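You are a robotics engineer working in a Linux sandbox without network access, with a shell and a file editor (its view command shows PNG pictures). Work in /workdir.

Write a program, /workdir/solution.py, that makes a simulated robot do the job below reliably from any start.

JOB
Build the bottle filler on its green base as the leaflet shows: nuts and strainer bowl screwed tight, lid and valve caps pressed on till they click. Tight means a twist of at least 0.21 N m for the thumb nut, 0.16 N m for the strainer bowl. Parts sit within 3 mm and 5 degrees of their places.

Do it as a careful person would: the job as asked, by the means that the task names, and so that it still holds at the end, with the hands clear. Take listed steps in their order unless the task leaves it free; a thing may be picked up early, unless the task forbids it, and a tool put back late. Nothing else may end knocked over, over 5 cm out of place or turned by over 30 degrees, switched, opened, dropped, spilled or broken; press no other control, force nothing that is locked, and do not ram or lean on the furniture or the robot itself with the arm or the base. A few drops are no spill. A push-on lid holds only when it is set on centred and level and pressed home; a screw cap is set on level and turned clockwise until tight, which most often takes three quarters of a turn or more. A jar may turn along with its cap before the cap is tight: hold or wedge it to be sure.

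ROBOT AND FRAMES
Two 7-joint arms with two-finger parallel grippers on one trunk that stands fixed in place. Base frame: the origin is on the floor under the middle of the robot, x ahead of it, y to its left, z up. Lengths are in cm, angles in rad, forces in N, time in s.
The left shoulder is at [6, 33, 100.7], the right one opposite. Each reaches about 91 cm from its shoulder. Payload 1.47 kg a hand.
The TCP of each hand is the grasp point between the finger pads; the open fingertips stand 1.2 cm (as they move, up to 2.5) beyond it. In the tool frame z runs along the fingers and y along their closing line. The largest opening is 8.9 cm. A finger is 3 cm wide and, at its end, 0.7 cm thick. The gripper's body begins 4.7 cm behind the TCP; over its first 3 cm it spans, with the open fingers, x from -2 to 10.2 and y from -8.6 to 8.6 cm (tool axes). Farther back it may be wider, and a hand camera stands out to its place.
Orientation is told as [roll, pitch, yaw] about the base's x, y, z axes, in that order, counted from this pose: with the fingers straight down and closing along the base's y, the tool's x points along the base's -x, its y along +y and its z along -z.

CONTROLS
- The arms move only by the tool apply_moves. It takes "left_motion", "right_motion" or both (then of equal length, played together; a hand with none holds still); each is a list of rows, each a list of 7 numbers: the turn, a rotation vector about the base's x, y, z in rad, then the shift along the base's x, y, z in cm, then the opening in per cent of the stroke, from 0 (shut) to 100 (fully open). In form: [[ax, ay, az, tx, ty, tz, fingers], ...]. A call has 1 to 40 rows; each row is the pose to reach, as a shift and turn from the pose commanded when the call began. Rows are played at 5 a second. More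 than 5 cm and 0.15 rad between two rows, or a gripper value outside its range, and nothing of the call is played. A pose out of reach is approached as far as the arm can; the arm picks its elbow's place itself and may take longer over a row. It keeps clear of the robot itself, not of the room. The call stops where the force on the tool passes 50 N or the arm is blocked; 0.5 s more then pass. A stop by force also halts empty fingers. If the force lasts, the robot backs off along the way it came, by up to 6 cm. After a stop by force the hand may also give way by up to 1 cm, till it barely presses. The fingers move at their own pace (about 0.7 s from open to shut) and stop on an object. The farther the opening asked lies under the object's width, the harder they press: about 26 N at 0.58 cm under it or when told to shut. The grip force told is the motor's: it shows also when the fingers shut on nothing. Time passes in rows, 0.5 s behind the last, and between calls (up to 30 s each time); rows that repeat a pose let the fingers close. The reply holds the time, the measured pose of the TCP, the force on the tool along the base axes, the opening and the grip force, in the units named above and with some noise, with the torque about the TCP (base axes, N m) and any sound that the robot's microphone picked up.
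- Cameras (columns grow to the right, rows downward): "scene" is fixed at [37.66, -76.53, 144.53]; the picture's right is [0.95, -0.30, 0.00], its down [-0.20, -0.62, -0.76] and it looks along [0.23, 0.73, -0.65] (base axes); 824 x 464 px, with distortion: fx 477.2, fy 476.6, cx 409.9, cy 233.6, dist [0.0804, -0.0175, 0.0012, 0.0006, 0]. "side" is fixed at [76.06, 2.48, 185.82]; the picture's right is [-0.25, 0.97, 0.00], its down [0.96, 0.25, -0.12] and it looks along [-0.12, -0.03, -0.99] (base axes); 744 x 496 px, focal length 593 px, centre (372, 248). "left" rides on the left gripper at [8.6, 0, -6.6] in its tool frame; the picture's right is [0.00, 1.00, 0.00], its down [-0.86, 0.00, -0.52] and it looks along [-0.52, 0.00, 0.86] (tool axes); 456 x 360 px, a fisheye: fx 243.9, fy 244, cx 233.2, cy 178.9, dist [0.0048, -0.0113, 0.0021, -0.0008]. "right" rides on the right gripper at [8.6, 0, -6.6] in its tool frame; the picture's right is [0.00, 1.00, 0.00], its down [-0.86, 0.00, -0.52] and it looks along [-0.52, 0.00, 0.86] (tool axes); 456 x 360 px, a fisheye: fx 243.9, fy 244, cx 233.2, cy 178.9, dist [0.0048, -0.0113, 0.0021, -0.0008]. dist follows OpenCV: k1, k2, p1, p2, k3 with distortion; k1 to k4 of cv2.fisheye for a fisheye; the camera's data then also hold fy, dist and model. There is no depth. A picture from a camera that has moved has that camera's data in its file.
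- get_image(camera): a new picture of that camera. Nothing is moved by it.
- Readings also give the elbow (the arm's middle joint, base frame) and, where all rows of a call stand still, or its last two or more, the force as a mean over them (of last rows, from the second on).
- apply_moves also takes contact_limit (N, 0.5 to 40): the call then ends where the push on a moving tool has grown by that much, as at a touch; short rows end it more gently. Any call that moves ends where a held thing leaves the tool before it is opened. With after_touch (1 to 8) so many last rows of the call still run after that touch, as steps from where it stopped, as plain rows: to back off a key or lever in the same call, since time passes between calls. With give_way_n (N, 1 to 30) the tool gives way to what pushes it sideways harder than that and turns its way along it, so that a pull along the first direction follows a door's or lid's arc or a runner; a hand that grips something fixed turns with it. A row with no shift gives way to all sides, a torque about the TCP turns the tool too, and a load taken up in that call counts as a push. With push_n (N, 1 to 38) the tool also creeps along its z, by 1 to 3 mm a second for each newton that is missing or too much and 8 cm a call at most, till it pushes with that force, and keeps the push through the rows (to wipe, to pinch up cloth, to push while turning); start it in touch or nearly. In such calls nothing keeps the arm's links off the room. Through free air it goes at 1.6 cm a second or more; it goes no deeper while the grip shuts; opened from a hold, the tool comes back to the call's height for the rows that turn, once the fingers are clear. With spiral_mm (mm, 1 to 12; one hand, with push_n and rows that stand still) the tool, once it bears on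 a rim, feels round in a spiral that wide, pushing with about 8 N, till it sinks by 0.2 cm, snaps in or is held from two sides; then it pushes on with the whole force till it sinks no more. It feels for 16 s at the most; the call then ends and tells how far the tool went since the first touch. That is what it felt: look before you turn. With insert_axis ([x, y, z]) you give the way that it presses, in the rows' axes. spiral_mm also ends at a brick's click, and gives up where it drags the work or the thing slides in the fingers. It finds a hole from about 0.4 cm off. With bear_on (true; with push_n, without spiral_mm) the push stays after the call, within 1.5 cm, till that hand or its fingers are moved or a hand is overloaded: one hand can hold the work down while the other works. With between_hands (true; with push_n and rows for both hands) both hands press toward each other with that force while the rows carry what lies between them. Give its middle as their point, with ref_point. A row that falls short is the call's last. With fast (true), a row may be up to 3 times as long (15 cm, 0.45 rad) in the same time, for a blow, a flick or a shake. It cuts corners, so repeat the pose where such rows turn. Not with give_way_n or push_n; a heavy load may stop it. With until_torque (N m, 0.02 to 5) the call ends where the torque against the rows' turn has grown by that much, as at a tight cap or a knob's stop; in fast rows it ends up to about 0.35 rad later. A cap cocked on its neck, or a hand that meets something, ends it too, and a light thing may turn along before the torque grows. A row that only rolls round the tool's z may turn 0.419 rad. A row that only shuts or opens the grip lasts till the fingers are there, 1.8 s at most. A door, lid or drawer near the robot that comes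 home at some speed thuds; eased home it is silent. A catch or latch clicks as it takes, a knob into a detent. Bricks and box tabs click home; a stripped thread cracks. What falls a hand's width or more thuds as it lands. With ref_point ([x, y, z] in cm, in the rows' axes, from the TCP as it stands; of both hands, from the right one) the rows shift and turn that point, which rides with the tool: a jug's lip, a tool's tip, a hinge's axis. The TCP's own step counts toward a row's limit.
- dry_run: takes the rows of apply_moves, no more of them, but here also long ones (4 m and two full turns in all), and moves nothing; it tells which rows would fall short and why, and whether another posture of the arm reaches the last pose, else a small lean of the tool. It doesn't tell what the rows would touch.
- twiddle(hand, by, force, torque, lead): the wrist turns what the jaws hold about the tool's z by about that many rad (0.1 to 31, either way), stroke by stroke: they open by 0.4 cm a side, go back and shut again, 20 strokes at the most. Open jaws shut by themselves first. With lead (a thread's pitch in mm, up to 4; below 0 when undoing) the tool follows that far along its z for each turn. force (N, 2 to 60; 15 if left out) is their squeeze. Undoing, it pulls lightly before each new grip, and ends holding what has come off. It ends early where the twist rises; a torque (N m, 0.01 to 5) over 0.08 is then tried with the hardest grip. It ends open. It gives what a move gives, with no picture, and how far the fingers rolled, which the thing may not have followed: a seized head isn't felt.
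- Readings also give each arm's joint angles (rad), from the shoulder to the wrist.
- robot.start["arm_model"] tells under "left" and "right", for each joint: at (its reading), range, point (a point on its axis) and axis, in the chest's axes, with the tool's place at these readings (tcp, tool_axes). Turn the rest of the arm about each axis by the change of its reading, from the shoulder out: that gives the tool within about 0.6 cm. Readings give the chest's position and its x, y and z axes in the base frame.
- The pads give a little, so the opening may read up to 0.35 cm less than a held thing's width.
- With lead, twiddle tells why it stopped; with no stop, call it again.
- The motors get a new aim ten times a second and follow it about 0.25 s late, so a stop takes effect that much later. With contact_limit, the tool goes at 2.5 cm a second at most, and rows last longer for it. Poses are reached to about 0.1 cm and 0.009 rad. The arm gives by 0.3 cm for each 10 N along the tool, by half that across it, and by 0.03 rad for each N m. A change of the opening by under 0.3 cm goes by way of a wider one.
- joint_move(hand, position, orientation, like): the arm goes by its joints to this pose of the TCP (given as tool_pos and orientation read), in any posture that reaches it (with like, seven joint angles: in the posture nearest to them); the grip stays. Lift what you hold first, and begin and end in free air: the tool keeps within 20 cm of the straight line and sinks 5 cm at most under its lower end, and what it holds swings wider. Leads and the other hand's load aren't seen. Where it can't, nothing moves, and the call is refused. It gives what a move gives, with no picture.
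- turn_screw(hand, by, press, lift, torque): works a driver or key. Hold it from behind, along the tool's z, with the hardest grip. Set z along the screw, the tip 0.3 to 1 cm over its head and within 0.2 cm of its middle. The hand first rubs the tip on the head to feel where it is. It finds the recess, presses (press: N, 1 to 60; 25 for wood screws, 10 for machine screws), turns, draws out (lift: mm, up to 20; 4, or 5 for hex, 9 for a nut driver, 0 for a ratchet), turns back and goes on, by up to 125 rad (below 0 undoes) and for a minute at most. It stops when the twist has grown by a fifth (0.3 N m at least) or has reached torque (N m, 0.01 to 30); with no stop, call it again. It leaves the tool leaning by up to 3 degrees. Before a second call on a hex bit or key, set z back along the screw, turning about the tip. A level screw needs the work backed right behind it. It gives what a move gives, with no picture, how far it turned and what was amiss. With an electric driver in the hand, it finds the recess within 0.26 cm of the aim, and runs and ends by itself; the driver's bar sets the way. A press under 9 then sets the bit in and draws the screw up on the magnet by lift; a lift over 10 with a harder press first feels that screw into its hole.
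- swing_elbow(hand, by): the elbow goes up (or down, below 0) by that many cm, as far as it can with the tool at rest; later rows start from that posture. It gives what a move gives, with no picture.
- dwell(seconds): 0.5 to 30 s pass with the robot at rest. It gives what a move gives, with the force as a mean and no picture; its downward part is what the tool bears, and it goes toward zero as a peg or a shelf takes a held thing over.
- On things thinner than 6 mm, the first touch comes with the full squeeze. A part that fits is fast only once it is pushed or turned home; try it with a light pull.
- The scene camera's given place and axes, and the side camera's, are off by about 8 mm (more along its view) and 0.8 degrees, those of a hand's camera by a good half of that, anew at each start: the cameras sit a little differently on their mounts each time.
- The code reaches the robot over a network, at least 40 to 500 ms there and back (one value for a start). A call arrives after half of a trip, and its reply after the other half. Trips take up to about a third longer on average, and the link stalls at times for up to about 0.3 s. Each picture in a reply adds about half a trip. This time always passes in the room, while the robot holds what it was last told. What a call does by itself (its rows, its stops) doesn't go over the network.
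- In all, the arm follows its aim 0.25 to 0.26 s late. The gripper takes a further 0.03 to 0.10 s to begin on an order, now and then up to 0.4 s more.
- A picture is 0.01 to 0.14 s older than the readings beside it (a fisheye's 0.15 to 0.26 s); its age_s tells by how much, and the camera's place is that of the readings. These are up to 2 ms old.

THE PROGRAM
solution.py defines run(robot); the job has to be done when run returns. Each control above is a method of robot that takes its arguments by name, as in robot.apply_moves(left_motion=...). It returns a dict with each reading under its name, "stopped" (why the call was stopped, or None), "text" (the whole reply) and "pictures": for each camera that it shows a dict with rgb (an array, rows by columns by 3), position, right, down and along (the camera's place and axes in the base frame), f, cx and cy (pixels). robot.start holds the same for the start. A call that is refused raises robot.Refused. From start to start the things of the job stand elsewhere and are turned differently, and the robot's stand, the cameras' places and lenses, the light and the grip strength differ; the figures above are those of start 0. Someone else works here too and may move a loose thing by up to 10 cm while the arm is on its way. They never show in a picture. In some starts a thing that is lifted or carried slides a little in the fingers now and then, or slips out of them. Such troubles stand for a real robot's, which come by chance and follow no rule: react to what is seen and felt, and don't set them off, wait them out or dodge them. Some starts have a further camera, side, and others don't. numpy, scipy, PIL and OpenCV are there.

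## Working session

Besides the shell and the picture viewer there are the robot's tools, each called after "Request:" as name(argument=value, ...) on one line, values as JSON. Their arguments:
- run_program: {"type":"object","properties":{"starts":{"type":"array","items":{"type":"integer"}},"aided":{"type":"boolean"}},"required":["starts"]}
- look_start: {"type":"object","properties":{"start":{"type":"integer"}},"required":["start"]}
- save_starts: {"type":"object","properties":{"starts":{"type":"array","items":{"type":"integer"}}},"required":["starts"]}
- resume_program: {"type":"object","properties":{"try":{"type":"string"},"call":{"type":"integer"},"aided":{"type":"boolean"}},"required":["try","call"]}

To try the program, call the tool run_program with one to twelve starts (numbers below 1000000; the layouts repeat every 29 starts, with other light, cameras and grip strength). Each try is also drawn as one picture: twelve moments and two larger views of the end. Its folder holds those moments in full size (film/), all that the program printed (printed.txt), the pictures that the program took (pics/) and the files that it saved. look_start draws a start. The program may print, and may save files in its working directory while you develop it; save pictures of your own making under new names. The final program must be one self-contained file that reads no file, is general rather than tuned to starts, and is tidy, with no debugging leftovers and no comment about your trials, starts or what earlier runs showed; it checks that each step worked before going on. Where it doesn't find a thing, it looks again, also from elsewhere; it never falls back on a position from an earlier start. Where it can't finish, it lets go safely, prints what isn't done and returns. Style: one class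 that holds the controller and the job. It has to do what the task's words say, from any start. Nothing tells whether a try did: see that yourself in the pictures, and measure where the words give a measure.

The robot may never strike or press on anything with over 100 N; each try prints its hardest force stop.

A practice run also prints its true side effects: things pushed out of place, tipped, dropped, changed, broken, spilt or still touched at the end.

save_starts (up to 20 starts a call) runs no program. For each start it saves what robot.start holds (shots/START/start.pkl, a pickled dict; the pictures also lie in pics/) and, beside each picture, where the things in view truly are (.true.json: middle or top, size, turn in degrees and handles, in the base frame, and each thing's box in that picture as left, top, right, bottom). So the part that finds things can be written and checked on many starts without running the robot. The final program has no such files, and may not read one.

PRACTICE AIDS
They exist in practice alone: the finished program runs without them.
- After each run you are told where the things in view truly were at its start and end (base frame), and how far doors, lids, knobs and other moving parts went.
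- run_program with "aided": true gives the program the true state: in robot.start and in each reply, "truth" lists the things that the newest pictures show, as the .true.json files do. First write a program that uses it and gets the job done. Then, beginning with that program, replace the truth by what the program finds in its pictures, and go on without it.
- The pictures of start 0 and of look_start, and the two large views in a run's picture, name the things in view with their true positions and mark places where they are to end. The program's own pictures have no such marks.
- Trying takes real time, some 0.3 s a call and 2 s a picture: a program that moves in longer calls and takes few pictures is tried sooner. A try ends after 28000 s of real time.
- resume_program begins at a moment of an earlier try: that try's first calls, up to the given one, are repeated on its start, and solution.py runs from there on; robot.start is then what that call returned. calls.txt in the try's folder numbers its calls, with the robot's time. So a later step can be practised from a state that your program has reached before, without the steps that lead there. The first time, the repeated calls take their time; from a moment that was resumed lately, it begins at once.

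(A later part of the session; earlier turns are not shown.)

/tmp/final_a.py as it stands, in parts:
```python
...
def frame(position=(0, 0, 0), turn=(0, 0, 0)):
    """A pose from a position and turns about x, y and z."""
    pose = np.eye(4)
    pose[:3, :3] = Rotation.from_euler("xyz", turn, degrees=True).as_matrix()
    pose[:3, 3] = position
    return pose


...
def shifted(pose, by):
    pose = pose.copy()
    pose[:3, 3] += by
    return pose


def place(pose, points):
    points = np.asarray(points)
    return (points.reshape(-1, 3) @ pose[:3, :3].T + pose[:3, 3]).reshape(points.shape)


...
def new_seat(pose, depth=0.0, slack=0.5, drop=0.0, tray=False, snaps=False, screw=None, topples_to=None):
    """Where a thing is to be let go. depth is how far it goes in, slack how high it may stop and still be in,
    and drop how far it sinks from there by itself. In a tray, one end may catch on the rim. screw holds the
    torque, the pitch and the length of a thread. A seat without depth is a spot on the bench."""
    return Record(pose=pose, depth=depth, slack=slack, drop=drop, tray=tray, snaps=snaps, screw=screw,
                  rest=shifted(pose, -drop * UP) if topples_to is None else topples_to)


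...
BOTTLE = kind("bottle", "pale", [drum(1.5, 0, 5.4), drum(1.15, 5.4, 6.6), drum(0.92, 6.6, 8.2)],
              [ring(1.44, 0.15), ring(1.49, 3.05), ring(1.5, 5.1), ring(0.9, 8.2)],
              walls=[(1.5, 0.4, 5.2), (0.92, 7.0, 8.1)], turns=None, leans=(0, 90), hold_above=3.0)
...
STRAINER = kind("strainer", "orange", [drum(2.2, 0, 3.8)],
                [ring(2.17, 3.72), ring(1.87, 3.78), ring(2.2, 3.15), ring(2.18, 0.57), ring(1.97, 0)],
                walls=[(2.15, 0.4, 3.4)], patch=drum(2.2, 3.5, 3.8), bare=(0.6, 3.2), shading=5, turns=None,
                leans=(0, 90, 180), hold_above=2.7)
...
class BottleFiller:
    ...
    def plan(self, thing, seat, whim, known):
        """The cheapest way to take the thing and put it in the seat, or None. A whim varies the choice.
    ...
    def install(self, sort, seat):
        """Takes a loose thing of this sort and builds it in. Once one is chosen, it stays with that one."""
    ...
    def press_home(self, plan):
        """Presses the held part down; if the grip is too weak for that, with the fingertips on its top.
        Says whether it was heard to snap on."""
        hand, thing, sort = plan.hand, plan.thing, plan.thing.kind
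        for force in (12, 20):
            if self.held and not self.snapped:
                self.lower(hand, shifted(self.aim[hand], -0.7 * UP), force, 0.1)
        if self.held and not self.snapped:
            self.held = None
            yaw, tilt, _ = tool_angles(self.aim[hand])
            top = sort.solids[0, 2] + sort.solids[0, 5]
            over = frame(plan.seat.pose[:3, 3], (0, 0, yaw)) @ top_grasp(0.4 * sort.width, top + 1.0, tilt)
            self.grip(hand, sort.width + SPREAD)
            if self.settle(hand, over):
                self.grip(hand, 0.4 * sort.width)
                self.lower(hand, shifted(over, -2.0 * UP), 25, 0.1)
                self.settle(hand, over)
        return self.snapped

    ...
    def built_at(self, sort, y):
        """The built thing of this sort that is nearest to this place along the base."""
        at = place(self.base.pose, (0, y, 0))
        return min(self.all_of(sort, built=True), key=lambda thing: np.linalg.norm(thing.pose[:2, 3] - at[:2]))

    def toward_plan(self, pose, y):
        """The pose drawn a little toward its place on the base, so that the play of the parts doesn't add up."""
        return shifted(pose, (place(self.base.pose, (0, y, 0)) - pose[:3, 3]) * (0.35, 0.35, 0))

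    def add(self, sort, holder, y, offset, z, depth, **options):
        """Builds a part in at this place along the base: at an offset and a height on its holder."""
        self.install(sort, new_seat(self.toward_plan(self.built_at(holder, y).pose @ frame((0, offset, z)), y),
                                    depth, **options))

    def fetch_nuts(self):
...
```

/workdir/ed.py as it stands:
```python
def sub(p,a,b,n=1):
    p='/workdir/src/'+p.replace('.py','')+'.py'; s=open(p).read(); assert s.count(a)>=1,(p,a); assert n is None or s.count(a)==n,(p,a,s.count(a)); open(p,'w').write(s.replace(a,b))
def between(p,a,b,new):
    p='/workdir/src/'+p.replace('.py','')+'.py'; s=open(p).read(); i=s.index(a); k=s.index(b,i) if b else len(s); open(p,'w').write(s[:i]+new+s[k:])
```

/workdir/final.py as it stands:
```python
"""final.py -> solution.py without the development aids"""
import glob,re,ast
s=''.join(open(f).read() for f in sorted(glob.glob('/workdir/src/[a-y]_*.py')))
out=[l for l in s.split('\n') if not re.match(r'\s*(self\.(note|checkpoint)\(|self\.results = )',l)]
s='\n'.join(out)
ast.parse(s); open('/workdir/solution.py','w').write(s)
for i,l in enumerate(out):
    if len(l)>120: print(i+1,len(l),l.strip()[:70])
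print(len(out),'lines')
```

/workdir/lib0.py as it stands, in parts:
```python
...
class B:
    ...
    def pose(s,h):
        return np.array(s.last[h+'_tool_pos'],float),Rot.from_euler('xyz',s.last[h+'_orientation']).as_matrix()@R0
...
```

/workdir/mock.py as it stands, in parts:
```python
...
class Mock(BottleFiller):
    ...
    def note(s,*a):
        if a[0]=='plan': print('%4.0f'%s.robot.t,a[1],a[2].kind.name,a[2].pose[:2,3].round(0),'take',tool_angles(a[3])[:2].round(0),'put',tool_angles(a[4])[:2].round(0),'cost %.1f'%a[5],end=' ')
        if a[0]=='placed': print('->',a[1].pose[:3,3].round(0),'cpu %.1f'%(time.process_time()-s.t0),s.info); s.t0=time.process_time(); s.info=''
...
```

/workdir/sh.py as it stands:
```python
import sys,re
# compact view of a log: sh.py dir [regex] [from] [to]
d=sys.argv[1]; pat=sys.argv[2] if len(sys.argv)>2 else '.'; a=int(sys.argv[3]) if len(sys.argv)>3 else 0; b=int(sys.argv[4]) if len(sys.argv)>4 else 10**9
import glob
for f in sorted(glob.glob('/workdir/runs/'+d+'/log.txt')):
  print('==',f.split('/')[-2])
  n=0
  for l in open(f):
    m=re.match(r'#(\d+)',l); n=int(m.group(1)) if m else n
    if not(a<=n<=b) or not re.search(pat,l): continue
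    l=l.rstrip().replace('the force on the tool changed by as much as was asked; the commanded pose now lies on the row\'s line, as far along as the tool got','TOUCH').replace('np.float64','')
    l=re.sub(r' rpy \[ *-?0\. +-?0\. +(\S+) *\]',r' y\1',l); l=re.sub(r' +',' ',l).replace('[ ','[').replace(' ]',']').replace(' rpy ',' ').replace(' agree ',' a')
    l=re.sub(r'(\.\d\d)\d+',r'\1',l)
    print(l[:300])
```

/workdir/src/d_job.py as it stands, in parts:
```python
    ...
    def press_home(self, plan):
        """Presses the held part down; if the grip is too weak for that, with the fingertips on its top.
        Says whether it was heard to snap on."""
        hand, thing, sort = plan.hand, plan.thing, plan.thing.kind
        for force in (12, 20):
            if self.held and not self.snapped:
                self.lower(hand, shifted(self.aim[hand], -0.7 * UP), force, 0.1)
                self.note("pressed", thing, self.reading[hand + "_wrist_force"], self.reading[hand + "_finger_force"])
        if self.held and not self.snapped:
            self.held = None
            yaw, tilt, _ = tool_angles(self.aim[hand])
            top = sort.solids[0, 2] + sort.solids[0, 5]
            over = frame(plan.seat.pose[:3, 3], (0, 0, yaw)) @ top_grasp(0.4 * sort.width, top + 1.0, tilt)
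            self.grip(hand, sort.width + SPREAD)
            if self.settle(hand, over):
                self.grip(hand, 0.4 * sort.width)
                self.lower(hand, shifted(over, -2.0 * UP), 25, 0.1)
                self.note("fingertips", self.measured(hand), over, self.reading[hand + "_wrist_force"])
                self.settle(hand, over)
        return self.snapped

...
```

View /workdir/runs/042_start122/film.png

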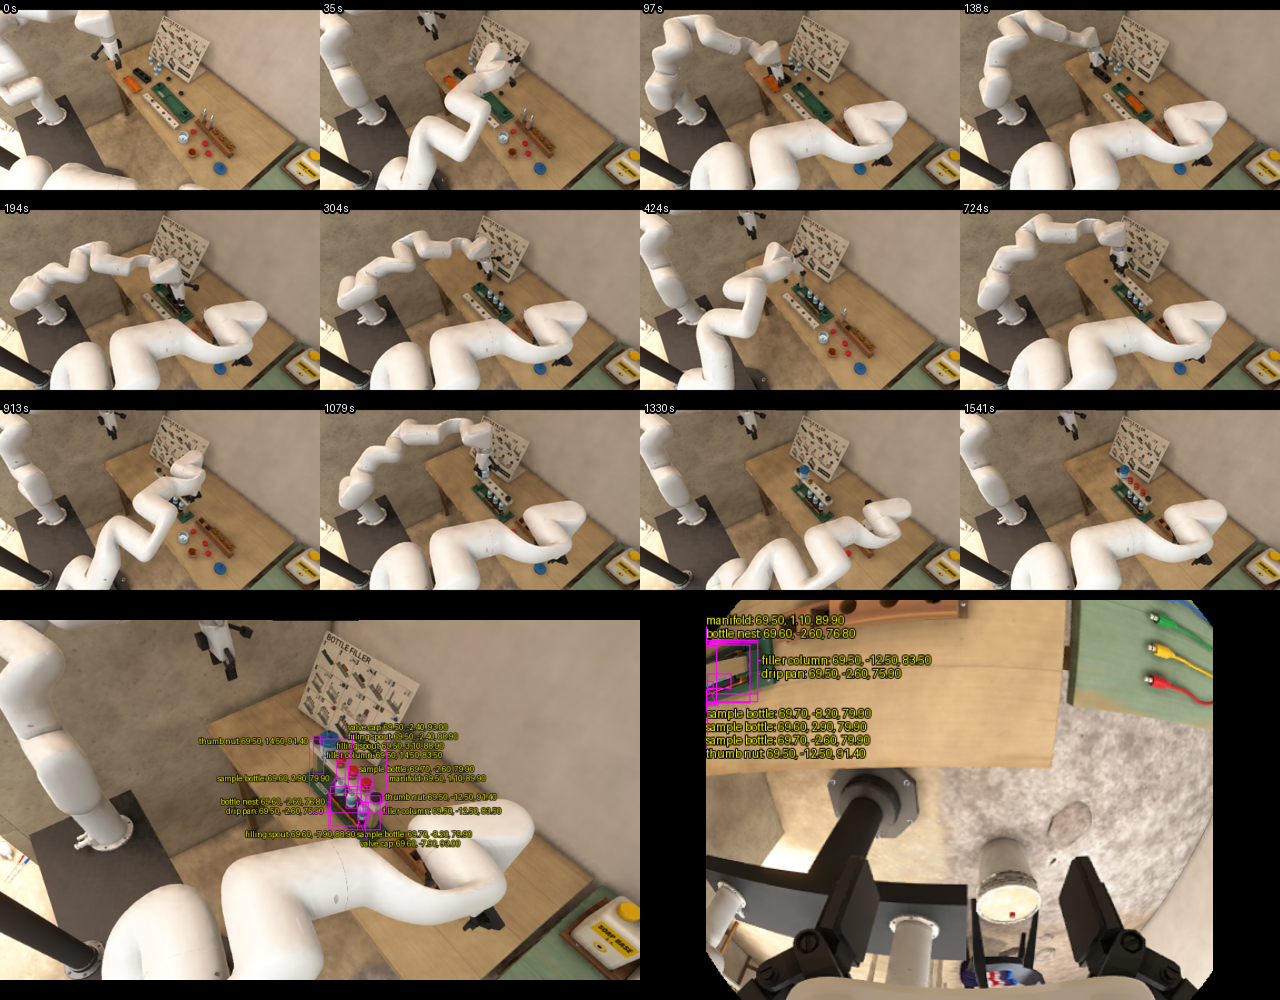

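```bash
cd /workdir; cmp solution.py /tmp/final_a.py && echo same; python3 sh.py '038_start*' 'calibration' | grep -v == | cut -c1-140; python3 sh.py '038_start10*' 'placed (drip|bottle)' | cut -c1-200
```

```text
same
#53 80s calibration [69.48 1.03 74.01 -0.04 0.23 0.45 -0.14 0.01 0. 0. 0.1 0.26 -0.3 -0.01 -0. 0. 0. 0.01 -0.02] 0.27
#53 78s calibration [69.48 1. 73.99 -0.06 -0.67 -0.31 -0.53 -0.01 0.01 -0. 0.68 -0.22 -0.79 -0. -0.01 0. 0.01 0.01 -0.02] 0.36
#53 92s calibration [69.49 1.02 74.01 -0.04 0.19 0.15 0.09 -0. 0.01 0.01 0.33 -0.1 0.37 -0.01 0. -0. -0.01 -0. -0.01] 0.32
#53 74s calibration [69.49 1.03 73.99 0.01 -0.14 0.15 0.28 0. 0. 0. 0.14 0.16 -0.01 -0.01 0.01 -0. -0.01 0.02 0.04] 0.33
#53 75s calibration [69.48 1.03 74.02 -0.03 0.55 -0.29 -0.28 -0. -0.01 0.01 -0.22 -0.17 0.2 -0. 0. -0. -0. 0. 0.01] 0.33
#53 81s calibration [69.49 1.02 74.01 -0. -0.27 -0.44 -0.02 0.01 0. -0. -0.23 0.4 0.26 -0. -0. 0. 0. 0.01 0.03] 0.25
#53 76s calibration [69.46 1.03 74.04 0.01 -0.21 0.23 -1.04 -0. 0. 0. -0.12 -0.04 -0.31 0. 0. -0. 0. -0.01 -0.02] 0.30
#53 86s calibration [69.49 1.02 74. 0.03 -0.75 -0.4 -0.07 -0.01 0. 0. 0.23 0.38 -0.09 -0.01 0. -0.01 -0. 0. 0.01] 0.30
#53 79s calibration [69.48 1.01 74.04 -0.06 -0.19 0.49 0.5 0.01 0. 0.01 -0.04 -0. -0.7 -0. -0. -0. 0.01 -0.01 -0.01] 0.31
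#53 87s calibration [69.47 1.05 73.98 -0.07 -0.06 0.25 0.44 -0.01 -0. 0. 0.06 0.19 -0.53 -0. 0. -0. 0.01 0. -0.04] 0.35
#53 86s calibration [69.48 1.03 74.04 -0.06 -0.07 -0.47 -0.47 0. 0. 0. 0.34 -0.03 -1.39 -0. 0.01 0. 0.01 0. -0.01] 0.26
#53 84s calibration [69.48 1. 74.04 -0.06 0.04 -0.33 -1.18 -0. 0. 0.01 -0.14 -0.38 0.22 -0. -0.01 -0. -0. -0. 0.01] 0.28
== 038_start100
#77 126s placed drip pan [69.53 -2.47 75.01] y-0. {T[0.07 -0.13 -0.01] y0 t0} [[69.56 -2.52 75.01] y-0.2 a0.98 n 170] [[69.55 -2.52 75.02] [-0. 0.2 -0.2] a0.99 n 170] [69.47 -2.47 75.01] y-0.
#107 168s placed bottle nest [69.61 -2.53 75.41] y-0.2 {T[0.09 0.03 -0.01] y0 t0} [[69.61 -2.54 75.41] y-0.2 a0.90 n 184] [[69.62 -2.58 75.49] [-1. 0.1 -0.1] a0.86 n 184] [69.53 -2.5 75.41] y-0.2
#132 209s placed bottle [69.58 -8.05 75.81] y-0.2 {T[0.02 -0.05 -0.01] y-26 t0} [[69.62 -8.09 75.81] y-0.2 a0.83 n 112] [[69.64 -8.15 75.91] [-0.4 0. -0.2] a0.81 n 112] [69.55 -8.01 75.81] y-0.2
#156 245s placed bottle [69.55 -2.57 75.81] y-0.2 {T[-0.05 -0.03 -0.01] y-53 t0} [[69.55 -2.57 75.81] y-0.2 a0.85 n 113] [[69.59 -2.63 76.01] [0.2 -0.1 -0.2] a0.85 n 115] [69.56 -2.51 75.81] y-0.2
#180 281s placed bottle [69.63 2.95 75.81] y-0.2 {T[-0.03 0.05 -0.01] y-81 t0} [[69.61 3.03 75.81] y-0.2 a0.80 n 113] [[69.61 2.96 76.02] [-0.1 0.2 -0.2] a0.87 n 113] [69.58 2.99 75.81] y-0.2
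== 038_start101
#78 126s placed drip pan [69.46 -2.53 74.99] y-0.1 {T[0.04 -0.07 0.01] y0 t0} [[69.45 -2.51 74.99] y-0. a0.96 n 170] [[69.45 -2.52 75.05] [-0.1 0.2 -0.] a0.98 n 170] [69.48 -2.5 74.99] y-0.1
#103 164s placed bottle nest [69.47 -2.54 75.39] y-0. {T[0.03 0.04 0.01] y0 t0} [[69.47 -2.53 75.39] y0. a0.86 n 184] [[69.49 -2.52 75.31] [-0.1 -0.5 0.1] a0.86 n 184] [69.46 -2.51 75.39] y-0.
#128 203s placed bottle [69.5 -8.03 75.79] y0. {T[-0. 0.03 0.01] y-41 t0} [[69.56 -8.01 75.79] y0. a0.80 n 113] [[69.53 -8.05 75.95] [-0.1 0.9 0.] a0.79 n 115] [69.47 -8.02 75.79] y0.
#151 238s placed bottle [69.48 -2.51 75.79] y0. {T[0.02 0.01 0.01] y-45 t0} [[69.49 -2.49 75.79] y0. a0.77 n 111] [[69.47 -2.55 76.08] [0.4 1. 0.] a0.83 n 113] [69.48 -2.52 75.79] y0.
#174 271s placed bottle [69.49 2.96 75.79] y0. {T[0.01 -0.06 0.01] y-44 t0} [[69.48 2.97 75.79] y0. a0.80 n 111] [[69.45 2.92 76.01] [0.4 0.9 0.] a0.84 n 113] [69.48 2.98 75.79] y0.
== 038_start102
#77 146s placed drip pan [69.53 -2.48 75.01] y-0. {T[0.07 -0.02 -0.01] y0 t0} [[69.57 -2.44 75.01] y-0. a0.98 n 170] [[69.57 -2.44 75.03] [-0.2 -0.3 -0.] a0.98 n 170] [69.49 -2.48 75.01] y-0.
#102 188s placed bottle nest [69.56 -2.48 75.41] y-0. {T[0.04 -0.02 -0.01] y0 t0} [[69.56 -2.49 75.41] y0.1 a0.91 n 184] [[69.58 -2.45 75.3] [0.1 -0.4 0.1] a0.92 n 184] [69.54 -2.45 75.41] y-0.
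#127 235s placed bottle [69.54 -8.05 75.81] y0.1 {T[0.06 -0.05 -0.01] y-23 t0} [[69.54 -8.07 75.81] y0.1 a0.80 n 112] [[69.48 -8.1 75.94] [0. 1.3 0.1] a0.85 n 114] [69.54 -7.98 75.81] y0.1
#151 280s placed bottle [69.55 -2.52 75.81] y0.1 {T[0.05 -0.08 -0.01] y266 t0} [[69.6 -2.56 75.81] y0.1 a0.77 n 112] [[69.62 -2.64 76.07] [0.3 0.5 0.1] a0.82 n 113] [69.54 -2.48 75.81] y0.1
#175 322s placed bottle [69.53 3.01 75.81] y0.1 {T[-0.03 -0.01 -0.01] y-75 t0} [[69.51 3.06 75.81] y0.1 a0.72 n 112] [[69.53 2.98 76.12] [0.3 0.6 0.1] a0.82 n 112] [69.53 3.02 75.81] y0.1
== 038_start103
#77 119s placed drip pan [69.48 -2.49 74.99] y0. {T[0.02 -0.01 0.01] y0 t0} [[69.43 -2.49 74.99] y-0.3 a0.94 n 170] [[69.44 -2.5 75.07] [-0.2 -0.4 -0.3] a0.98 n 170] [69.49 -2.47 74.99] y0.
#102 151s placed bottle nest [69.48 -2.47 75.39] y-0.3 {T[0.02 -0.03 0.01] y0 t0} [[69.51 -2.5 75.39] y-0.5 a0.75 n 184] [[69.54 -2.48 75.31] [0.3 -1.1 -0.3] a0.80 n 184] [69.45 -2.49 75.39] y-0.3
#127 189s placed bottle [69.53 -8.01 75.79] y-0.5 {T[-0.03 0.01 0.01] y-15 t0} [[69.53 -8.01 75.79] y-0.5 a0.73 n 113] [[69.57 -8.05 76.12] [0.3 0.3 -0.5] a0.76 n 114] [69.47 -7.99 75.79] y-0.5
#151 224s placed bottle [69.53 -2.52 75.79] y-0.5 {T[0.07 0.02 0.01] y-69 t0} [[69.53 -2.52 75.79] y-0.5 a0.72 n 111] [[69.58 -2.59 76.17] [0.8 0.4 -0.5] a0.83 n 111] [69.5 -2.49 75.79] y-0.5
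#175 260s placed bottle [69.55 2.98 75.79] y-0.5 {T[0.05 0.02 0.01] y-30 t0} [[69.55 2.98 75.79] y-0.5 a0.70 n 112] [[69.59 2.9 76.16] [0.4 0.2 -0.5] a0.79 n 112] [69.53 3.01 75.79] y-0.5
== 038_start104
#77 121s placed drip pan [69.49 -2.5 75.02] y-0. {T[0.01 -0. -0.02] y0 t0} [[69.5 -2.56 75.02] y0.3 a0.98 n 170] [[69.51 -2.56 75.08] [-0.1 -0.1 0.3] a0.98 n 170] [69.48 -2.47 75.02] y-0.
#114 178s placed bottle nest [69.58 -2.51 75.42] y0.3 {T[0.02 0.11 -0.02] y180 t0} [[69.57 -2.46 75.42] y0. a0.83 n 184] [[69.56 -2.46 75.43] [-0.2 0.1 0.] a0.85 n 184] [69.49 -2.53 75.42] y0.3
#139 215s placed bottle [69.58 -8.03 75.82] y0. {T[0.02 -0.07 -0.02] y-51 t0} [[69.62 -8.1 75.82] y0. a0.74 n 113] [[69.67 -8.16 76.12] [0.2 0.2 0.] a0.78 n 114] [69.54 -7.96 75.82] y0.
#163 250s placed bottle [69.59 -2.48 75.82] y0. {T[0.01 0.08 -0.02] y-19 t0} [[69.59 -2.44 75.82] y0. a0.72 n 111] [[69.64 -2.51 76.18] [0.7 0.5 0.] a0.82 n 111] [69.54 -2.46 75.82] y0.
#187 287s placed bottle [69.57 3.04 75.82] y0. {T[0.03 0.06 -0.02] y-38 t0} [[69.58 3.06 75.82] y0. a0.75 n 112] [[69.57 2.98 76.19] [0.6 0.5 0.] a0.85 n 115] [69.54 3.04 75.82] y0.
```

```bash
cd /workdir && export OMP_NUM_THREADS=1 OPENBLAS_NUM_THREADS=1 && diff -rq src /tmp/src_v16; python3 - <<'E'
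from ed import *
sub('d_job','def toward_plan(self, pose, y):','def toward_plan(self, pose, y, has_play=False):')
sub('d_job','''        """The pose drawn a little toward its place on the base, so that the play of the parts doesn't add up."""
        return shifted(pose, (place(self.base.pose, (0, y, 0)) - pose[:3, 3]) * (0.35, 0.35, 0))
''','''        """The pose drawn toward its place on the base, so that the offsets of the parts don't add up."""
        share = 0.8 if has_play else 0.35
        return shifted(pose, (place(self.base.pose, (0, y, 0)) - pose[:3, 3]) * (share, share, 0))
''')
sub('d_job','''        self.install(sort, new_seat(self.toward_plan(self.built_at(holder, y).pose @ frame((0, offset, z)), y),
                                    depth, **options))
''','''        pose = self.built_at(holder, y).pose @ frame((0, offset, z))
        self.install(sort, new_seat(self.toward_plan(pose, y, sort is BOTTLE or sort is STRAINER), depth, **options))
''')
sub('d_job','hand, thing, sort = plan.hand, plan.thing, plan.thing.kind','hand, sort = plan.hand, plan.thing.kind')
sub('d_job','self.note("pressed", thing,','self.note("pressed", plan.thing,')
E
python3 mock.py 034_start67 2>&1 | tail -3 | cut -c1-110; python3 final.py; cp solution.py /tmp/final_b.py; diff /tmp/final_a.py solution.py
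```

```text
 678 right valve cap [ 65. -27.] take [220.  10.] put [240.  10.] cost 9.3 -> [69. -2. 92.] cpu 3.1 len 56 hig
 709 right valve cap [ 65. -33.] take [190.  10.] put [260.  10.] cost 9.1 -> [69. -8. 92.] cpu 2.9 len 56 hig

2002 lines
1893c1893
<         hand, thing, sort = plan.hand, plan.thing, plan.thing.kind
---
>         hand, sort = plan.hand, plan.thing.kind
1916,1918c1916,1919
<     def toward_plan(self, pose, y):
<         """The pose drawn a little toward its place on the base, so that the play of the parts doesn't add up."""
<         return shifted(pose, (place(self.base.pose, (0, y, 0)) - pose[:3, 3]) * (0.35, 0.35, 0))
---
>     def toward_plan(self, pose, y, has_play=False):
>         """The pose drawn toward its place on the base, so that the offsets of the parts don't add up."""
>         share = 0.8 if has_play else 0.35
>         return shifted(pose, (place(self.base.pose, (0, y, 0)) - pose[:3, 3]) * (share, share, 0))
1922,1923c1923,1924
<         self.install(sort, new_seat(self.toward_plan(self.built_at(holder, y).pose @ frame((0, offset, z)), y),
<                                     depth, **options))
---
>         pose = self.built_at(holder, y).pose @ frame((0, offset, z))
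>         self.install(sort, new_seat(self.toward_plan(pose, y, sort is BOTTLE or sort is STRAINER), depth, **options))
```

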